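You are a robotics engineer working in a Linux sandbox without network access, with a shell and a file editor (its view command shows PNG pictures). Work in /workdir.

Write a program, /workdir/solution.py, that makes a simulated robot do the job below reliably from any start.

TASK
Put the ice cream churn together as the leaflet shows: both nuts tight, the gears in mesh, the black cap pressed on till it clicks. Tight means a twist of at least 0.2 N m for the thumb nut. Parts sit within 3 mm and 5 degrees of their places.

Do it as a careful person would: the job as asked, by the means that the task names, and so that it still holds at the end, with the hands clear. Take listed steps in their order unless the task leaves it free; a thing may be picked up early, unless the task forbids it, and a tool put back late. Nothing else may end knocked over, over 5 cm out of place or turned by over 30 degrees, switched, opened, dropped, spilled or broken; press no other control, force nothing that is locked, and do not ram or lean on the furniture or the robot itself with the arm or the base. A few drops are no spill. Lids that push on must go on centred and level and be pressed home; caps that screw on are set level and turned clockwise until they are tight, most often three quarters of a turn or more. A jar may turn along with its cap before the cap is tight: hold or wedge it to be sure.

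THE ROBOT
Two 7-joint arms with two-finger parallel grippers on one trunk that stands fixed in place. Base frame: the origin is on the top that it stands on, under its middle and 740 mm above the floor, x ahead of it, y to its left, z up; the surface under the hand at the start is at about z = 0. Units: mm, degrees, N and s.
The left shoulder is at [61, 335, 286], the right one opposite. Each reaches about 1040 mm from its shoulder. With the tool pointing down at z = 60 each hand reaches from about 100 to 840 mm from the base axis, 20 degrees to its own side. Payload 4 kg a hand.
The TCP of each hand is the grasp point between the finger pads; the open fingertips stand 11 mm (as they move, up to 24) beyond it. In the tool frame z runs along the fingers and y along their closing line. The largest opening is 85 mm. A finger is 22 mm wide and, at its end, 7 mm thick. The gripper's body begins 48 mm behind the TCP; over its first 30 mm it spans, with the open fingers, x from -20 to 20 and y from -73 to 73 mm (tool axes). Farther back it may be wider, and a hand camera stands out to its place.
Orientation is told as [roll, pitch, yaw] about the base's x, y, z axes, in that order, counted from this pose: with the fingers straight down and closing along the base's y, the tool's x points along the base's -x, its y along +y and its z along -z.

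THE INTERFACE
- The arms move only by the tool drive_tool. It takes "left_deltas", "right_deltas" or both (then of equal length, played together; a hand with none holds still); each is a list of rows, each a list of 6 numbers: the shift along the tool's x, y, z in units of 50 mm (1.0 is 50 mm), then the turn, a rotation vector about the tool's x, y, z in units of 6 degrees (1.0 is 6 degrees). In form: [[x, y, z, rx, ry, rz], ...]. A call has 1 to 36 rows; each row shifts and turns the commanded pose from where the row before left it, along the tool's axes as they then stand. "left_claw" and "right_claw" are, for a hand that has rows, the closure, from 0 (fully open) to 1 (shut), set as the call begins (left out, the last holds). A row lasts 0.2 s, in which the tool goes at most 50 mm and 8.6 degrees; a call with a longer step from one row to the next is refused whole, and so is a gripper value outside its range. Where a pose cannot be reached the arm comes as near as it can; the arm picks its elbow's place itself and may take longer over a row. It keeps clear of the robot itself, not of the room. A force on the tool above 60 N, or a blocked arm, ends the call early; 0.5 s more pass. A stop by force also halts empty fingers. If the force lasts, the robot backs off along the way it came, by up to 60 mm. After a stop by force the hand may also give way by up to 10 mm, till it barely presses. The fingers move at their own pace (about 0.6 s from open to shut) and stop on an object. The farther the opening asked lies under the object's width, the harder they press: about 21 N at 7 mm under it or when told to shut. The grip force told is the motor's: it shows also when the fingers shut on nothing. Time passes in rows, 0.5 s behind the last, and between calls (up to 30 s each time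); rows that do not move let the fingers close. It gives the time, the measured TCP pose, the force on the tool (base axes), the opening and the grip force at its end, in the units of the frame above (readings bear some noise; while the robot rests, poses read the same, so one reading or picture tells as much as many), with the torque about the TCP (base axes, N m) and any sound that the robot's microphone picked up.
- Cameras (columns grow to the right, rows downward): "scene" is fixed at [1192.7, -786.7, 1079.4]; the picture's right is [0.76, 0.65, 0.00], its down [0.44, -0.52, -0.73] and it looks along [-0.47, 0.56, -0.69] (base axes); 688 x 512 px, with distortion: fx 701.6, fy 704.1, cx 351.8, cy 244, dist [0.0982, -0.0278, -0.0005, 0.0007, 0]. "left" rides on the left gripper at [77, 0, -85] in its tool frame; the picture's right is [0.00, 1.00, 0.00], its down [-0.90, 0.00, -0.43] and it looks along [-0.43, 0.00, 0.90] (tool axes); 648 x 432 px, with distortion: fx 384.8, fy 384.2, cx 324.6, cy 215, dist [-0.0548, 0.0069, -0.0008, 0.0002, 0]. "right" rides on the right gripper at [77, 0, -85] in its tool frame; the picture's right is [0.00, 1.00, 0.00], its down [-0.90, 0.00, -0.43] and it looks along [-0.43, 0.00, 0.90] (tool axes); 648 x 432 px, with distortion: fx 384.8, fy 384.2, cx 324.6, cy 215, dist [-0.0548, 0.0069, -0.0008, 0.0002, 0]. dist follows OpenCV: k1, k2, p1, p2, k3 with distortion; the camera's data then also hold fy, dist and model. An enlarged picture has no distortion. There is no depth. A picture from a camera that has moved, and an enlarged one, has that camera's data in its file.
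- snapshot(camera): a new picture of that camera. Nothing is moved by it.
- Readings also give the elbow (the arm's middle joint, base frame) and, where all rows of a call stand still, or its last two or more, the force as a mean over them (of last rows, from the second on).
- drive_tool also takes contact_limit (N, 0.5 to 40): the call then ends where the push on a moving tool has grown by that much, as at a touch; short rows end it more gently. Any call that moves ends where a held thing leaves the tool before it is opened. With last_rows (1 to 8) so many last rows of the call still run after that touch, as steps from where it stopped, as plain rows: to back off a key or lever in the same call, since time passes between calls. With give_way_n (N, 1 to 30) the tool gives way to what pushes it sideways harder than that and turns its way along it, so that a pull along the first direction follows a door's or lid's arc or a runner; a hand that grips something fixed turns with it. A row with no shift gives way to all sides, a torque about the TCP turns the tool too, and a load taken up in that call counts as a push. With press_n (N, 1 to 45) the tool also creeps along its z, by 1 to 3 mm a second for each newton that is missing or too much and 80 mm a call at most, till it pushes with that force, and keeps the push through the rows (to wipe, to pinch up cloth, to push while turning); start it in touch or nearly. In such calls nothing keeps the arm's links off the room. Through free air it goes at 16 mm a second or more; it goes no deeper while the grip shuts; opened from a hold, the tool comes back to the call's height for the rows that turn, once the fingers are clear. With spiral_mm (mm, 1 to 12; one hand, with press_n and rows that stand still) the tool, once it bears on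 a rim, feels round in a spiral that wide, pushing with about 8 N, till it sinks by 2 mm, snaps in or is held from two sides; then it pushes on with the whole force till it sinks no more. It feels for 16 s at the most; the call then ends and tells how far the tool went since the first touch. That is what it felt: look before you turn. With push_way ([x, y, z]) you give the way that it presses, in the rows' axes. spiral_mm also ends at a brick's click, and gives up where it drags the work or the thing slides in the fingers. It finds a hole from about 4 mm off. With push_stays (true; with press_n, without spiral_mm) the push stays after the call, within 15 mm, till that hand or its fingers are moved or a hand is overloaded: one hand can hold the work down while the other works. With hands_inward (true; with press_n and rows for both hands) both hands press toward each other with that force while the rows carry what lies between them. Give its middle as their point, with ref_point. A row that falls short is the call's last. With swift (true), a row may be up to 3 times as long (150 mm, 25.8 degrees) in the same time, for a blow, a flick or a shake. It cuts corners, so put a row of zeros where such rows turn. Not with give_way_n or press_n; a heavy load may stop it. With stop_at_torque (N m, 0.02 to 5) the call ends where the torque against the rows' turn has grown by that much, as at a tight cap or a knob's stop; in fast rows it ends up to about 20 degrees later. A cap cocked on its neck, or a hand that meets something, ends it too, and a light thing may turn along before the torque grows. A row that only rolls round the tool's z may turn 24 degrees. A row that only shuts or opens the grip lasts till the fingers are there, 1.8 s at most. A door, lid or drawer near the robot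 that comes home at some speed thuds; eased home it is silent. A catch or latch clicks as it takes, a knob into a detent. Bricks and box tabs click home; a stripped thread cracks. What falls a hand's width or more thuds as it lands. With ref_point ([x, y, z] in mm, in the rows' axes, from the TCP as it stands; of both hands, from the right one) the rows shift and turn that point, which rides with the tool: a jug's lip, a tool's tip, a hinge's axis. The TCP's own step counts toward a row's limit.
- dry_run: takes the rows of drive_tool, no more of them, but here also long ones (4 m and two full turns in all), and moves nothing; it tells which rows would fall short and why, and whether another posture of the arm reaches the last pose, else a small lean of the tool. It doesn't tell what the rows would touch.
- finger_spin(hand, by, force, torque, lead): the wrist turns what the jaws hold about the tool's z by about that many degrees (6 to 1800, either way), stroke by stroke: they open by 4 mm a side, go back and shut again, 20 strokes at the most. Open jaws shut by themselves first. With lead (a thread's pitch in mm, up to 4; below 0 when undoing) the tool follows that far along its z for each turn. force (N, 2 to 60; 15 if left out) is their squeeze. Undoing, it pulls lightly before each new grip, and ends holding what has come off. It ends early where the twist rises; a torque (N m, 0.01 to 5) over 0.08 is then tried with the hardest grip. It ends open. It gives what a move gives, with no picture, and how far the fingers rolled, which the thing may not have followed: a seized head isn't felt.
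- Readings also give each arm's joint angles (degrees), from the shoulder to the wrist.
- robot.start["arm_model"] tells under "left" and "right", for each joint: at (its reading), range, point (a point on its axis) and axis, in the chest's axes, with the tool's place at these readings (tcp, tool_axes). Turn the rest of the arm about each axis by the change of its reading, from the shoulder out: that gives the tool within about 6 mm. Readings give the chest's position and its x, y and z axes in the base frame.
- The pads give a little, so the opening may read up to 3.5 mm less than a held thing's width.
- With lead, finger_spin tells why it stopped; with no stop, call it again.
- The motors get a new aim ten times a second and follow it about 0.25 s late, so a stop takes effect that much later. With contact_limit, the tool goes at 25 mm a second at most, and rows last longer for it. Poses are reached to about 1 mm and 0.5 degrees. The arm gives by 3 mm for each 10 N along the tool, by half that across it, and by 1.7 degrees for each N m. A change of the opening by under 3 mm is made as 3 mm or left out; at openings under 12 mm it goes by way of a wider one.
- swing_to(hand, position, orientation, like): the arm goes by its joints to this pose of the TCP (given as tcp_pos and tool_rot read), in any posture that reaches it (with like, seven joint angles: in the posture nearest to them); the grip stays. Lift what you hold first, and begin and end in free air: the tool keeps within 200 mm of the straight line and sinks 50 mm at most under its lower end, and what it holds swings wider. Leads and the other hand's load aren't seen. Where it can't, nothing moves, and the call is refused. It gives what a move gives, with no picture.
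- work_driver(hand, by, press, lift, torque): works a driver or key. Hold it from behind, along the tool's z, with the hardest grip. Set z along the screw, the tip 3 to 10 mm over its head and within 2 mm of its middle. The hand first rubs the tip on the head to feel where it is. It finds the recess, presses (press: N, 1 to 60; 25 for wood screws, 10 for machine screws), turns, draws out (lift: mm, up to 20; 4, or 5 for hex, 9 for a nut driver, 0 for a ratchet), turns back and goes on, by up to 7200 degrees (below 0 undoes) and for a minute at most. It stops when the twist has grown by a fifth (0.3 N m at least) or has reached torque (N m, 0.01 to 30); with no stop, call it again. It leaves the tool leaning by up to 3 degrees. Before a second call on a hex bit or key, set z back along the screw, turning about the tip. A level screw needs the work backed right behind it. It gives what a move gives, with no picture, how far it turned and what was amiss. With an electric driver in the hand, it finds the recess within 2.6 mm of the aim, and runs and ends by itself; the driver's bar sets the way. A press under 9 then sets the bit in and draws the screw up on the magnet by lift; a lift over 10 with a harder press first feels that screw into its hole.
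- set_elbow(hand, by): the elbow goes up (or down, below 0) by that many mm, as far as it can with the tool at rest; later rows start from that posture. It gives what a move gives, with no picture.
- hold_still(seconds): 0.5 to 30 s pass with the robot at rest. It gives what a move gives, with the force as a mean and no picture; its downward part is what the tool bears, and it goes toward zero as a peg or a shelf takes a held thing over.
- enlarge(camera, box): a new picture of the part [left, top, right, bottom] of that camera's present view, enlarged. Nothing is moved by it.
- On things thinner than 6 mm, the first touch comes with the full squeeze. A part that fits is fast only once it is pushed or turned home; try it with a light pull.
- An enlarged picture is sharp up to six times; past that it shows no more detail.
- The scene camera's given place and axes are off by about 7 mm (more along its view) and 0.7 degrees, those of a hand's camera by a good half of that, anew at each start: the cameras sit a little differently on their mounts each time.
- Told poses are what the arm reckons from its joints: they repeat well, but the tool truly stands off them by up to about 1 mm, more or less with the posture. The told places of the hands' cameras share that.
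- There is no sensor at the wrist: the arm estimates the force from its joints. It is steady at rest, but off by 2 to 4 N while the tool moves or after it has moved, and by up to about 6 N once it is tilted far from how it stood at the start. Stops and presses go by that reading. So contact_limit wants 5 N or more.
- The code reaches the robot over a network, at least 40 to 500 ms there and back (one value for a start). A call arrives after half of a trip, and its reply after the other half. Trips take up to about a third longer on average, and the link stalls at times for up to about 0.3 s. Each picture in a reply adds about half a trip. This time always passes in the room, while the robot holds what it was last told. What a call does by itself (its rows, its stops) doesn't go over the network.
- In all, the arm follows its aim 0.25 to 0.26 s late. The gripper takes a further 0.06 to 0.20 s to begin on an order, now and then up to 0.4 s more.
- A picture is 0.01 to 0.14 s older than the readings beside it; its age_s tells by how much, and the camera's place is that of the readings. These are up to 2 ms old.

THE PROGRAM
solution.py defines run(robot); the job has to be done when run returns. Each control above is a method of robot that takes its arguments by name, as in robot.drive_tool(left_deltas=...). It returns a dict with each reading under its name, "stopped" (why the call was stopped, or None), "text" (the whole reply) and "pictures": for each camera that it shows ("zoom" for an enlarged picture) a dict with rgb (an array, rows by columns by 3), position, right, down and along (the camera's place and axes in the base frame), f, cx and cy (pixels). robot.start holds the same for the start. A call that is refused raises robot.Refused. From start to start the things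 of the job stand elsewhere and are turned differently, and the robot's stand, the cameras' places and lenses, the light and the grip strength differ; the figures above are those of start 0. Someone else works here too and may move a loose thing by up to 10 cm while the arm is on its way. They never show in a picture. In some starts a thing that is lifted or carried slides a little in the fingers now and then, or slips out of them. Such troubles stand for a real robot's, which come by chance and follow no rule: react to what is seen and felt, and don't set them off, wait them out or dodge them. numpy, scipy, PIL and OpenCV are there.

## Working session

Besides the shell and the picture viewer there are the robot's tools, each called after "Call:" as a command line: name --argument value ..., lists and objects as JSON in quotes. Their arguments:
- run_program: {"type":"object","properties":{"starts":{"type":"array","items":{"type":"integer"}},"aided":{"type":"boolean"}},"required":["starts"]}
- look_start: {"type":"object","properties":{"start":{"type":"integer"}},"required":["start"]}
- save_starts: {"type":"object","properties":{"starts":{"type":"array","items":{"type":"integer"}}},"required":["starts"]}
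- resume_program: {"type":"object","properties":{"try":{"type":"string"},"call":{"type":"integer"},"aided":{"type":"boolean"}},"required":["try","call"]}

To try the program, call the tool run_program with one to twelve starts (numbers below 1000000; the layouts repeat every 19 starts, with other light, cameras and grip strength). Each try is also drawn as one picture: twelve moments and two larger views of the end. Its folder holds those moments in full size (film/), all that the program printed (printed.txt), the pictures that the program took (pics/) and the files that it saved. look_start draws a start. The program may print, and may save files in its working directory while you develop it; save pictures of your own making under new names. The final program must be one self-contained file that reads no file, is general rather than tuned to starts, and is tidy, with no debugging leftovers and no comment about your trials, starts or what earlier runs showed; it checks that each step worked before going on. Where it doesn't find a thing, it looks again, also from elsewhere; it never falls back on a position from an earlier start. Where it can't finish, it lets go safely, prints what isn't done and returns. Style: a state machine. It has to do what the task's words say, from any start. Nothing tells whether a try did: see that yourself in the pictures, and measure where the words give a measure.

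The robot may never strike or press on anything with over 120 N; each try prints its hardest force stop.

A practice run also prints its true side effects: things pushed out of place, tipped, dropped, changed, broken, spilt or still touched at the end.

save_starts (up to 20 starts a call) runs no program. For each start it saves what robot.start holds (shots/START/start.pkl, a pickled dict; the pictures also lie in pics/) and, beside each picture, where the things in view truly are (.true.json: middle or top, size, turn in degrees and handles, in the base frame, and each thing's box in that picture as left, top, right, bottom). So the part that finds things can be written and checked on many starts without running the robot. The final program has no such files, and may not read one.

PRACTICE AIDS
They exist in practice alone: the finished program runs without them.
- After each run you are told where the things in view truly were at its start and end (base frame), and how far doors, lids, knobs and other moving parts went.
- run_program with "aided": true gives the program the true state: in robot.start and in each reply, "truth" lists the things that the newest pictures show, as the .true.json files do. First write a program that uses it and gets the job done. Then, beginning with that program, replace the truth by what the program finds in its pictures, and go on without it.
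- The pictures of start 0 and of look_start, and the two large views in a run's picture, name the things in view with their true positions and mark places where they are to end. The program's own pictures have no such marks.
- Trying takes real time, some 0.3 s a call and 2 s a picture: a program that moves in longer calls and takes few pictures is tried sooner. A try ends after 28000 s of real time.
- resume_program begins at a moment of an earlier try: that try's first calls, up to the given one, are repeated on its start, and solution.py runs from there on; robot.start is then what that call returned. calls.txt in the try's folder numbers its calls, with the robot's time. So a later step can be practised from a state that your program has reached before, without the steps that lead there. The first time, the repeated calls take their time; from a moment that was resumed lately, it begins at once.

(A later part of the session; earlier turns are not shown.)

Call:
run_program --starts '[0,1,2,3,5,7,8,9,13,14,15,16]' --aided true

```text
start 0: the program ran to its end; ended at 134 s after 81 calls; force stops 0; side effects: none; picture: runs/007_start0/film.png
truly, at the start (base frame, mm): steel canister middle [448.0, -375.0, 65.0], turned -102.0 degrees; freezer block middle [605.0, -105.0, 64.0], turned -90.0 degrees; freezer block middle [605.0, -193.0, 64.0], turned 90.0 degrees; freezer block middle [465.0, -115.0, 64.0], turned 90.0 degrees; freezer block middle [465.0, -183.0, 64.0], turned -90.0 degrees; churn paddle middle [445.0, 310.0, 94.0], turned 90.0 degrees; white canister lid middle [559.0, -295.0, 25.0], turned -84.0 degrees; red bridge middle [530.0, 221.0, 36.0], turned 0.0 degrees; small gear middle [673.0, 455.0, 17.0], turned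 172.0 degrees; crank gear middle [695.0, 102.0, 28.0], turned -95.0 degrees; thumb nut middle [662.0, 214.0, 19.0], turned -30.0 degrees; thumb nut middle [497.0, 334.0, 19.0], turned -36.0 degrees; pin cap middle [397.0, 360.0, 20.0], turned 130.0 degrees; churn pail middle [500.0, 45.0, 95.0], turned 90.0 degrees; ice cream churn leaflet middle [236.0, 71.0, 133.0], turned 86.0 degrees; ice cream churn board middle [530.0, 45.0, 17.0], turned 90.0 degrees
truly, at the end (base frame, mm): steel canister middle [448.0, -375.0, 65.0], turned -102.0 degrees; freezer block middle [605.0, -105.0, 64.0], turned -90.0 degrees; freezer block middle [605.0, -193.0, 64.0], turned 90.0 degrees; freezer block middle [465.0, -115.0, 64.0], turned 90.0 degrees; freezer block middle [465.0, -183.0, 64.0], turned -90.0 degrees; churn paddle middle [445.0, 310.0, 94.0], turned 90.0 degrees; white canister lid middle [559.0, -295.0, 25.0], turned -84.0 degrees; red bridge middle [530.0, 221.0, 36.0], turned 0.0 degrees; small gear middle [673.0, 455.0, 17.0], turned 172.0 degrees; crank gear middle [695.0, 102.0, 28.0], turned -95.0 degrees; thumb nut middle [662.0, 214.0, 19.0], turned -30.0 degrees; thumb nut middle [497.0, 334.0, 19.0], turned -36.0 degrees; pin cap middle [397.0, 360.0, 20.0], turned 130.0 degrees; churn pail middle [500.0, 45.0, 95.0], turned 90.0 degrees; ice cream churn board middle [530.0, 45.0, 17.0], turned 90.0 degrees

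start 1: the program ran to its end; ended at 140 s after 82 calls; force stops 0; side effects: none; picture: runs/007_start1/film.png
truly, at the start (base frame, mm): steel canister middle [538.0, -373.0, 66.0], turned 58.0 degrees; freezer block middle [655.0, -105.0, 64.0], turned -90.0 degrees; freezer block middle [655.0, -193.0, 64.0], turned 90.0 degrees; freezer block middle [515.0, -115.0, 64.0], turned 90.0 degrees; freezer block middle [490.0, -227.0, 64.0], turned 175.0 degrees; churn paddle middle [495.0, 310.0, 94.0], turned 90.0 degrees; white canister lid middle [683.0, -298.0, 25.0], turned -141.0 degrees; red bridge middle [580.0, 221.0, 36.0], turned 0.0 degrees; small gear middle [717.0, 296.0, 22.0], turned -90.0 degrees; crank gear middle [556.0, 348.0, 31.0], turned 95.0 degrees; thumb nut middle [739.0, 404.0, 10.0], turned -154.0 degrees; thumb nut middle [641.0, 459.0, 12.0], turned 4.0 degrees; pin cap middle [439.0, 307.0, 20.0], turned 118.0 degrees; ice cream churn leaflet middle [279.0, 16.0, 133.0], turned 83.0 degrees; churn pail middle [550.0, 45.0, 95.0], turned 90.0 degrees; ice cream churn board middle [580.0, 45.0, 17.0], turned 90.0 degrees
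truly, at the end (base frame, mm): steel canister middle [538.0, -373.0, 66.0], turned 58.0 degrees; freezer block middle [655.0, -105.0, 64.0], turned -90.0 degrees; freezer block middle [655.0, -193.0, 64.0], turned 90.0 degrees; freezer block middle [515.0, -115.0, 64.0], turned 90.0 degrees; freezer block middle [490.0, -227.0, 64.0], turned 175.0 degrees; churn paddle middle [495.0, 310.0, 94.0], turned 90.0 degrees; white canister lid middle [683.0, -298.0, 25.0], turned -141.0 degrees; red bridge middle [580.0, 221.0, 36.0], turned 0.0 degrees; small gear middle [717.0, 296.0, 22.0], turned -90.0 degrees; crank gear middle [556.0, 348.0, 31.0], turned 95.0 degrees; thumb nut middle [739.0, 404.0, 10.0], turned -154.0 degrees; pin cap middle [439.0, 307.0, 20.0], turned 118.0 degrees; churn pail middle [550.0, 45.0, 95.0], turned 90.0 degrees; ice cream churn board middle [580.0, 45.0, 17.0], turned 90.0 degrees

start 2: the program ran to its end; ended at 159 s after 84 calls; force stops 0; side effects: none; picture: runs/007_start2/film.png
truly, at the start (base frame, mm): steel canister middle [480.0, -292.0, 69.0], turned -15.0 degrees; freezer block middle [655.0, -105.0, 64.0], turned -90.0 degrees; freezer block middle [676.0, -214.0, 64.0], turned -106.0 degrees; freezer block middle [515.0, -115.0, 64.0], turned 90.0 degrees; freezer block middle [515.0, -183.0, 64.0], turned -90.0 degrees; churn paddle middle [495.0, 310.0, 94.0], turned 90.0 degrees; white canister lid middle [705.0, -322.0, 25.0], turned -86.0 degrees; red bridge middle [580.0, 221.0, 36.0], turned 0.0 degrees; small gear middle [760.0, 206.0, 12.0], turned -125.0 degrees; crank gear middle [727.0, 428.0, 31.0], turned 165.0 degrees; thumb nut middle [672.0, 61.0, 19.0], turned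 136.0 degrees; thumb nut middle [722.0, 352.0, 19.0], turned -98.0 degrees; pin cap middle [550.0, 278.0, 20.0], turned 100.0 degrees; ice cream churn leaflet middle [301.0, -61.0, 133.0], turned 86.0 degrees; churn pail middle [550.0, 45.0, 95.0], turned 90.0 degrees; ice cream churn board middle [580.0, 45.0, 17.0], turned 90.0 degrees
truly, at the end (base frame, mm): steel canister middle [480.0, -292.0, 69.0], turned -15.0 degrees; freezer block middle [655.0, -105.0, 64.0], turned -90.0 degrees; freezer block middle [676.0, -214.0, 64.0], turned -106.0 degrees; freezer block middle [515.0, -115.0, 64.0], turned 90.0 degrees; freezer block middle [515.0, -183.0, 64.0], turned -90.0 degrees; churn paddle middle [495.0, 310.0, 94.0], turned 90.0 degrees; white canister lid middle [705.0, -322.0, 25.0], turned -86.0 degrees; red bridge middle [580.0, 221.0, 36.0], turned 0.0 degrees; small gear middle [760.0, 206.0, 12.0], turned -125.0 degrees; crank gear middle [727.0, 428.0, 31.0], turned 165.0 degrees; thumb nut middle [672.0, 61.0, 19.0], turned 136.0 degrees; thumb nut middle [722.0, 352.0, 19.0], turned -98.0 degrees; pin cap middle [550.0, 278.0, 20.0], turned 100.0 degrees; yellow t-shirt middle [272.0, -559.0, 33.0], its own corners (two of the hem, then the upper outer ends) [[287.0, -515.0, 1.0], [291.0, -570.0, 1.0], [291.0, -658.0, 1.0], [220.0, -514.0, 1.0]], the middle of its top edge [270.0, -589.0, 57.0], 19% lying open

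start 3: the program ran to its end; ended at 159 s after 91 calls; force stops 0; side effects: none; picture: runs/007_start3/film.png
truly, at the start (base frame, mm): steel canister middle [480.0, -438.0, 69.0], turned -175.0 degrees; freezer block middle [640.0, -147.0, 64.0], turned -160.0 degrees; freezer block middle [605.0, -293.0, 64.0], turned 90.0 degrees; freezer block middle [465.0, -215.0, 64.0], turned 90.0 degrees; freezer block middle [465.0, -283.0, 64.0], turned -90.0 degrees; churn paddle middle [445.0, 210.0, 94.0], turned 90.0 degrees; white canister lid middle [646.0, -453.0, 25.0], turned -99.0 degrees; red bridge middle [530.0, 121.0, 36.0], turned 0.0 degrees; small gear middle [652.0, 36.0, 22.0], turned -11.0 degrees; crank gear middle [570.0, 239.0, 31.0], turned -174.0 degrees; thumb nut middle [662.0, 244.0, 19.0], turned 122.0 degrees; thumb nut middle [687.0, 360.0, 12.0], turned 159.0 degrees; pin cap middle [413.0, 254.0, 20.0], turned -79.0 degrees; ice cream churn leaflet middle [212.0, -8.0, 133.0], turned 92.0 degrees; churn pail middle [500.0, -55.0, 95.0], turned 90.0 degrees; ice cream churn board middle [530.0, -55.0, 17.0], turned 90.0 degrees
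truly, at the end (base frame, mm): steel canister middle [480.0, -438.0, 69.0], turned -175.0 degrees; freezer block middle [640.0, -147.0, 64.0], turned -160.0 degrees; freezer block middle [605.0, -293.0, 64.0], turned 90.0 degrees; freezer block middle [465.0, -215.0, 64.0], turned 90.0 degrees; freezer block middle [465.0, -283.0, 64.0], turned -90.0 degrees; churn paddle middle [445.0, 210.0, 94.0], turned 90.0 degrees; white canister lid middle [646.0, -453.0, 25.0], turned -99.0 degrees; red bridge middle [530.0, 121.0, 36.0], turned 0.0 degrees; small gear middle [652.0, 36.0, 22.0], turned -11.0 degrees; crank gear middle [570.0, 239.0, 31.0], turned -174.0 degrees; thumb nut middle [662.0, 244.0, 19.0], turned 122.0 degrees; thumb nut middle [687.0, 360.0, 12.0], turned 159.0 degrees; pin cap middle [413.0, 254.0, 20.0], turned -79.0 degrees

start 5: the program ran to its end; ended at 129 s after 83 calls; force stops 0; side effects: none; picture: runs/007_start5/film.png
truly, at the start (base frame, mm): steel canister middle [452.0, -389.0, 63.0], turned -57.0 degrees; freezer block middle [605.0, -105.0, 64.0], turned -90.0 degrees; freezer block middle [605.0, -193.0, 64.0], turned 90.0 degrees; freezer block middle [465.0, -115.0, 64.0], turned 90.0 degrees; freezer block middle [465.0, -183.0, 64.0], turned -90.0 degrees; churn paddle middle [445.0, 310.0, 94.0], turned 90.0 degrees; white canister lid middle [636.0, -318.0, 25.0], turned 48.0 degrees; red bridge middle [530.0, 221.0, 36.0], turned 0.0 degrees; small gear middle [453.0, 454.0, 17.0], turned -34.0 degrees; crank gear middle [578.0, 317.0, 31.0], turned -44.0 degrees; thumb nut middle [677.0, 211.0, 19.0], turned 119.0 degrees; thumb nut middle [394.0, 400.0, 19.0], turned 170.0 degrees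; pin cap middle [676.0, 383.0, 20.0], turned 43.0 degrees; churn pail middle [500.0, 45.0, 95.0], turned 90.0 degrees; ice cream churn leaflet middle [197.0, 45.0, 133.0], turned 94.0 degrees; ice cream churn board middle [530.0, 45.0, 17.0], turned 90.0 degrees
truly, at the end (base frame, mm): steel canister middle [452.0, -389.0, 63.0], turned -57.0 degrees; freezer block middle [605.0, -105.0, 64.0], turned -90.0 degrees; freezer block middle [605.0, -193.0, 64.0], turned 90.0 degrees; freezer block middle [465.0, -115.0, 64.0], turned 90.0 degrees; freezer block middle [465.0, -183.0, 64.0], turned -90.0 degrees; churn paddle middle [445.0, 310.0, 94.0], turned 90.0 degrees; white canister lid middle [636.0, -318.0, 25.0], turned 48.0 degrees; red bridge middle [530.0, 221.0, 36.0], turned 0.0 degrees; small gear middle [453.0, 454.0, 17.0], turned -34.0 degrees; crank gear middle [578.0, 317.0, 31.0], turned -44.0 degrees; thumb nut middle [677.0, 211.0, 19.0], turned 119.0 degrees; thumb nut middle [394.0, 400.0, 19.0], turned 170.0 degrees; pin cap middle [676.0, 383.0, 20.0], turned 43.0 degrees; churn pail middle [500.0, 45.0, 95.0], turned 90.0 degrees

start 7: the program ran to its end; ended at 127 s after 84 calls; force stops 0; side effects: none; picture: runs/007_start7/film.png
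truly, at the start (base frame, mm): steel canister middle [478.0, -265.0, 69.0], turned -144.0 degrees; freezer block middle [685.0, -36.0, 64.0], turned 155.0 degrees; freezer block middle [655.0, -143.0, 64.0], turned 90.0 degrees; freezer block middle [500.0, -51.0, 64.0], turned -95.0 degrees; freezer block middle [444.0, -162.0, 64.0], turned -80.0 degrees; churn paddle middle [495.0, 360.0, 94.0], turned 90.0 degrees; white canister lid middle [721.0, -295.0, 21.0], turned 28.0 degrees; red bridge middle [580.0, 271.0, 36.0], turned 0.0 degrees; small gear middle [724.0, 353.0, 22.0], turned -176.0 degrees; crank gear middle [435.0, 440.0, 31.0], turned -84.0 degrees; thumb nut middle [677.0, 162.0, 19.0], turned 91.0 degrees; thumb nut middle [585.0, 342.0, 19.0], turned -44.0 degrees; pin cap middle [708.0, 266.0, 20.0], turned 22.0 degrees; churn pail middle [550.0, 95.0, 95.0], turned 90.0 degrees; ice cream churn board middle [580.0, 95.0, 17.0], turned 90.0 degrees; ice cream churn leaflet middle [247.0, 89.0, 133.0], turned 86.0 degrees
truly, at the end (base frame, mm): steel canister middle [478.0, -265.0, 69.0], turned -144.0 degrees; freezer block middle [685.0, -36.0, 64.0], turned 155.0 degrees; freezer block middle [655.0, -143.0, 64.0], turned 90.0 degrees; freezer block middle [500.0, -51.0, 64.0], turned -95.0 degrees; freezer block middle [444.0, -162.0, 64.0], turned -80.0 degrees; churn paddle middle [495.0, 360.0, 94.0], turned 90.0 degrees; white canister lid middle [721.0, -295.0, 21.0], turned 28.0 degrees; red bridge middle [580.0, 271.0, 36.0], turned 0.0 degrees; small gear middle [724.0, 353.0, 22.0], turned -176.0 degrees; crank gear middle [435.0, 440.0, 31.0], turned -84.0 degrees; thumb nut middle [677.0, 162.0, 19.0], turned 91.0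 degrees; thumb nut middle [585.0, 342.0, 19.0], turned -44.0 degrees; pin cap middle [708.0, 266.0, 20.0], turned 22.0 degrees; churn pail middle [550.0, 95.0, 95.0], turned 90.0 degrees; ice cream churn board middle [580.0, 95.0, 17.0], turned 90.0 degrees

start 8: the program ran to its end; ended at 128 s after 84 calls; force stops 0; side effects: none; picture: runs/007_start8/film.png
truly, at the start (base frame, mm): steel canister middle [528.0, -348.0, 69.0], turned 161.0 degrees; freezer block middle [655.0, -105.0, 64.0], turned -90.0 degrees; freezer block middle [638.0, -192.0, 64.0], turned -159.0 degrees; freezer block middle [515.0, -115.0, 64.0], turned 90.0 degrees; freezer block middle [513.0, -196.0, 64.0], turned -90.0 degrees; churn paddle middle [495.0, 310.0, 94.0], turned 90.0 degrees; white canister lid middle [671.0, -338.0, 25.0], turned 78.0 degrees; red bridge middle [580.0, 221.0, 36.0], turned 0.0 degrees; small gear middle [729.0, 207.0, 22.0], turned -32.0 degrees; crank gear middle [695.0, 325.0, 31.0], turned 145.0 degrees; thumb nut middle [703.0, 419.0, 19.0], turned 96.0 degrees; thumb nut middle [547.0, 359.0, 19.0], turned 63.0 degrees; pin cap middle [479.0, 468.0, 9.0], turned -44.0 degrees; ice cream churn leaflet middle [259.0, -43.0, 133.0], turned 96.0 degrees; churn pail middle [550.0, 45.0, 95.0], turned 90.0 degrees; ice cream churn board middle [580.0, 45.0, 17.0], turned 90.0 degrees
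truly, at the end (base frame, mm): steel canister middle [528.0, -348.0, 69.0], turned 161.0 degrees; freezer block middle [655.0, -105.0, 64.0], turned -90.0 degrees; freezer block middle [638.0, -192.0, 64.0], turned -159.0 degrees; freezer block middle [515.0, -115.0, 64.0], turned 90.0 degrees; freezer block middle [513.0, -196.0, 64.0], turned -90.0 degrees; churn paddle middle [495.0, 310.0, 94.0], turned 90.0 degrees; white canister lid middle [671.0, -338.0, 25.0], turned 78.0 degrees; red bridge middle [580.0, 221.0, 36.0], turned 0.0 degrees; small gear middle [729.0, 207.0, 22.0], turned -32.0 degrees; crank gear middle [695.0, 325.0, 31.0], turned 145.0 degrees; thumb nut middle [703.0, 419.0, 19.0], turned 96.0 degrees; thumb nut middle [547.0, 359.0, 19.0], turned 63.0 degrees; pin cap middle [479.0, 468.0, 9.0], turned -44.0 degrees; churn pail middle [550.0, 45.0, 95.0], turned 90.0 degrees; ice cream churn board middle [580.0, 45.0, 17.0], turned 90.0 degrees; ice cream churn leaflet middle [259.0, -43.0, 133.0], turned 96.0 degrees

start 9: the program ran to its end; ended at 140 s after 84 calls; force stops 0; side effects: none; picture: runs/007_start9/film.png
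truly, at the start (base frame, mm): steel canister middle [215.0, -211.0, 69.0], turned -48.0 degrees; freezer block middle [495.0, -148.0, 64.0], turned -135.0 degrees; freezer block middle [433.0, -211.0, 64.0], turned 45.0 degrees; freezer block middle [389.0, -57.0, 64.0], turned 45.0 degrees; freezer block middle [321.0, -88.0, 64.0], turned 36.0 degrees; churn paddle middle [675.0, 258.0, 94.0], turned 45.0 degrees; white canister lid middle [357.0, -320.0, 25.0], turned -108.0 degrees; red bridge middle [672.0, 135.0, 36.0], turned -45.0 degrees; small gear middle [498.0, 170.0, 22.0], turned 168.0 degrees; crank gear middle [817.0, 250.0, 31.0], turned 14.0 degrees; thumb nut middle [592.0, 253.0, 19.0], turned -31.0 degrees; thumb nut middle [712.0, 398.0, 12.0], turned 37.0 degrees; pin cap middle [698.0, 236.0, 20.0], turned -159.0 degrees; ice cream churn leaflet middle [379.0, 255.0, 133.0], turned 48.0 degrees; churn pail middle [527.0, 32.0, 95.0], turned 45.0 degrees; ice cream churn board middle [548.0, 11.0, 17.0], turned 45.0 degrees
truly, at the end (base frame, mm): steel canister middle [215.0, -211.0, 69.0], turned -48.0 degrees; freezer block middle [495.0, -148.0, 64.0], turned -135.0 degrees; freezer block middle [433.0, -211.0, 64.0], turned 45.0 degrees; freezer block middle [389.0, -57.0, 64.0], turned 45.0 degrees; freezer block middle [321.0, -88.0, 64.0], turned 36.0 degrees; churn paddle middle [675.0, 258.0, 94.0], turned 45.0 degrees; white canister lid middle [357.0, -320.0, 25.0], turned -108.0 degrees; red bridge middle [672.0, 135.0, 36.0], turned -45.0 degrees; small gear middle [498.0, 170.0, 22.0], turned 168.0 degrees; crank gear middle [817.0, 250.0, 31.0], turned 14.0 degrees; thumb nut middle [592.0, 253.0, 19.0], turned -31.0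 degrees; thumb nut middle [712.0, 398.0, 12.0], turned 37.0 degrees; pin cap middle [698.0, 236.0, 20.0], turned -159.0 degrees; churn pail middle [527.0, 32.0, 95.0], turned 45.0 degrees; ice cream churn board middle [548.0, 11.0, 17.0], turned 45.0 degrees; ice cream churn leaflet middle [379.0, 255.0, 133.0], turned 48.0 degrees

start 13: the program ran to its end; ended at 159 s after 85 calls; force stops 0; side effects: none; picture: runs/007_start13/film.png
truly, at the start (base frame, mm): steel canister middle [245.0, -241.0, 69.0], turned -106.0 degrees; freezer block middle [492.0, -178.0, 64.0], turned -118.0 degrees; freezer block middle [433.0, -211.0, 64.0], turned 45.0 degrees; freezer block middle [374.0, -47.0, 64.0], turned -137.0 degrees; freezer block middle [341.0, -104.0, 64.0], turned -135.0 degrees; churn paddle middle [675.0, 258.0, 94.0], turned 45.0 degrees; white canister lid middle [374.0, -334.0, 25.0], turned 113.0 degrees; red bridge middle [672.0, 135.0, 36.0], turned -45.0 degrees; small gear middle [817.0, 89.0, 22.0], turned 78.0 degrees; crank gear middle [901.0, 162.0, 31.0], turned 106.0 degrees; thumb nut middle [704.0, 393.0, 10.0], turned -61.0 degrees; thumb nut middle [760.0, 315.0, 19.0], turned 132.0 degrees; pin cap middle [665.0, 293.0, 20.0], turned 132.0 degrees; ice cream churn leaflet middle [396.0, 293.0, 133.0], turned 49.0 degrees; churn pail middle [527.0, 32.0, 95.0], turned 45.0 degrees; ice cream churn board middle [548.0, 11.0, 17.0], turned 45.0 degrees
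truly, at the end (base frame, mm): steel canister middle [245.0, -241.0, 69.0], turned -106.0 degrees; freezer block middle [492.0, -178.0, 64.0], turned -118.0 degrees; freezer block middle [433.0, -211.0, 64.0], turned 45.0 degrees; freezer block middle [374.0, -47.0, 64.0], turned -137.0 degrees; freezer block middle [341.0, -104.0, 64.0], turned -135.0 degrees; churn paddle middle [675.0, 258.0, 94.0], turned 45.0 degrees; white canister lid middle [374.0, -334.0, 25.0], turned 113.0 degrees; red bridge middle [672.0, 135.0, 36.0], turned -45.0 degrees; small gear middle [817.0, 89.0, 22.0], turned 78.0 degrees; crank gear middle [901.0, 162.0, 31.0], turned 106.0 degrees; thumb nut middle [704.0, 393.0, 10.0], turned -61.0 degrees; thumb nut middle [760.0, 315.0, 19.0], turned 132.0 degrees; pin cap middle [665.0, 293.0, 20.0], turned 132.0 degrees; churn pail middle [527.0, 32.0, 95.0], turned 45.0 degrees; ice cream churn board middle [548.0, 11.0, 17.0], turned 45.0 degrees; ice cream churn leaflet middle [396.0, 293.0, 133.0], turned 49.0 degrees

start 14: the program ran to its end; ended at 132 s after 84 calls; force stops 0; side effects: none; picture: runs/007_start14/film.png
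truly, at the start (base frame, mm): steel canister middle [686.0, -219.0, 69.0], turned 135.0 degrees; freezer block middle [643.0, 0.0, 64.0], turned -45.0 degrees; freezer block middle [665.0, -60.0, 64.0], turned -48.0 degrees; freezer block middle [504.0, -125.0, 64.0], turned 149.0 degrees; freezer block middle [557.0, -170.0, 64.0], turned -39.0 degrees; churn paddle middle [237.0, 180.0, 94.0], turned 135.0 degrees; white canister lid middle [780.0, -164.0, 25.0], turned 49.0 degrees; red bridge middle [360.0, 177.0, 36.0], turned 45.0 degrees; small gear middle [308.0, 327.0, 22.0], turned -43.0 degrees; crank gear middle [305.0, 244.0, 31.0], turned -139.0 degrees; thumb nut middle [282.0, 399.0, 19.0], turned -42.0 degrees; thumb nut middle [239.0, 105.0, 19.0], turned 160.0 degrees; pin cap middle [192.0, 145.0, 20.0], turned -93.0 degrees; churn pail middle [463.0, 32.0, 95.0], turned 135.0 degrees; ice cream churn leaflet middle [251.0, -154.0, 133.0], turned 144.0 degrees; ice cream churn board middle [484.0, 53.0, 17.0], turned 135.0 degrees
truly, at the end (base frame, mm): steel canister middle [686.0, -219.0, 69.0], turned 135.0 degrees; freezer block middle [643.0, 0.0, 64.0], turned -45.0 degrees; freezer block middle [665.0, -60.0, 64.0], turned -48.0 degrees; freezer block middle [504.0, -125.0, 64.0], turned 149.0 degrees; freezer block middle [557.0, -170.0, 64.0], turned -39.0 degrees; churn paddle middle [237.0, 180.0, 94.0], turned 135.0 degrees; white canister lid middle [780.0, -164.0, 25.0], turned 49.0 degrees; red bridge middle [360.0, 177.0, 36.0], turned 45.0 degrees; small gear middle [308.0, 327.0, 22.0], turned -43.0 degrees; crank gear middle [305.0, 244.0, 31.0], turned -139.0 degrees; thumb nut middle [282.0, 399.0, 19.0], turned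 -42.0 degrees; thumb nut middle [239.0, 105.0, 19.0], turned 160.0 degrees; pin cap middle [192.0, 145.0, 20.0], turned -93.0 degrees; churn pail middle [463.0, 32.0, 95.0], turned 135.0 degrees; ice cream churn board middle [484.0, 53.0, 17.0], turned 135.0 degrees

start 15: the program ran to its end; ended at 125 s after 82 calls; force stops 0; side effects: none; picture: runs/007_start15/film.png
truly, at the start (base frame, mm): steel canister middle [231.0, -209.0, 69.0], turned 164.0 degrees; freezer block middle [495.0, -148.0, 64.0], turned -135.0 degrees; freezer block middle [433.0, -211.0, 64.0], turned 45.0 degrees; freezer block middle [389.0, -57.0, 64.0], turned 45.0 degrees; freezer block middle [273.0, -94.0, 64.0], turned 18.0 degrees; churn paddle middle [675.0, 258.0, 94.0], turned 45.0 degrees; white canister lid middle [349.0, -368.0, 21.0], turned 63.0 degrees; red bridge middle [672.0, 135.0, 36.0], turned -45.0 degrees; small gear middle [832.0, 337.0, 12.0], turned -49.0 degrees; crank gear middle [716.0, 207.0, 31.0], turned 134.0 degrees; thumb nut middle [712.0, -6.0, 19.0], turned -26.0 degrees; thumb nut middle [606.0, 258.0, 19.0], turned -148.0 degrees; pin cap middle [716.0, 367.0, 20.0], turned -132.0 degrees; churn pail middle [527.0, 32.0, 95.0], turned 45.0 degrees; ice cream churn board middle [548.0, 11.0, 17.0], turned 45.0 degrees
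truly, at the end (base frame, mm): steel canister middle [231.0, -209.0, 69.0], turned 164.0 degrees; freezer block middle [495.0, -148.0, 64.0], turned -135.0 degrees; freezer block middle [433.0, -211.0, 64.0], turned 45.0 degrees; freezer block middle [389.0, -57.0, 64.0], turned 45.0 degrees; freezer block middle [273.0, -94.0, 64.0], turned 18.0 degrees; churn paddle middle [675.0, 258.0, 94.0], turned 45.0 degrees; white canister lid middle [349.0, -368.0, 21.0], turned 63.0 degrees; red bridge middle [672.0, 135.0, 36.0], turned -45.0 degrees; small gear middle [832.0, 337.0, 12.0], turned -49.0 degrees; crank gear middle [716.0, 207.0, 31.0], turned 134.0 degrees; thumb nut middle [712.0, -6.0, 19.0], turned -26.0 degrees; thumb nut middle [606.0, 258.0, 19.0], turned -148.0 degrees; pin cap middle [716.0, 367.0, 20.0], turned -132.0 degrees; churn pail middle [527.0, 32.0, 95.0], turned 45.0 degrees; ice cream churn board middle [548.0, 11.0, 17.0], turned 45.0 degrees; ice cream churn leaflet middle [355.0, 275.0, 133.0], turned 60.0 degrees

start 16: the program ran to its end; ended at 121 s after 82 calls; force stops 0; side effects: none; picture: runs/007_start16/film.png
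truly, at the start (base frame, mm): steel canister middle [452.0, -345.0, 69.0], turned -136.0 degrees; freezer block middle [621.0, -156.0, 64.0], turned -93.0 degrees; freezer block middle [605.0, -243.0, 64.0], turned 90.0 degrees; freezer block middle [465.0, -165.0, 64.0], turned 90.0 degrees; freezer block middle [410.0, -233.0, 64.0], turned 106.0 degrees; churn paddle middle [445.0, 260.0, 94.0], turned 90.0 degrees; white canister lid middle [620.0, -389.0, 25.0], turned 5.0 degrees; red bridge middle [530.0, 171.0, 36.0], turned 0.0 degrees; small gear middle [519.0, 286.0, 22.0], turned 82.0 degrees; crank gear middle [689.0, 311.0, 29.0], turned 107.0 degrees; thumb nut middle [667.0, 431.0, 8.0], turned 24.0 degrees; thumb nut middle [400.0, 298.0, 19.0], turned -70.0 degrees; pin cap middle [580.0, 249.0, 20.0], turned 4.0 degrees; churn pail middle [500.0, -5.0, 95.0], turned 90.0 degrees; ice cream churn board middle [530.0, -5.0, 17.0], turned 90.0 degrees; ice cream churn leaflet middle [220.0, -25.0, 133.0], turned 83.0 degrees
truly, at the end (base frame, mm): steel canister middle [452.0, -345.0, 69.0], turned -136.0 degrees; freezer block middle [621.0, -156.0, 64.0], turned -93.0 degrees; freezer block middle [605.0, -243.0, 64.0], turned 90.0 degrees; freezer block middle [465.0, -165.0, 64.0], turned 90.0 degrees; freezer block middle [410.0, -233.0, 64.0], turned 106.0 degrees; churn paddle middle [445.0, 260.0, 94.0], turned 90.0 degrees; white canister lid middle [620.0, -389.0, 25.0], turned 5.0 degrees; red bridge middle [530.0, 171.0, 36.0], turned 0.0 degrees; small gear middle [519.0, 286.0, 22.0], turned 82.0 degrees; thumb nut middle [400.0, 298.0, 19.0], turned -70.0 degrees
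```

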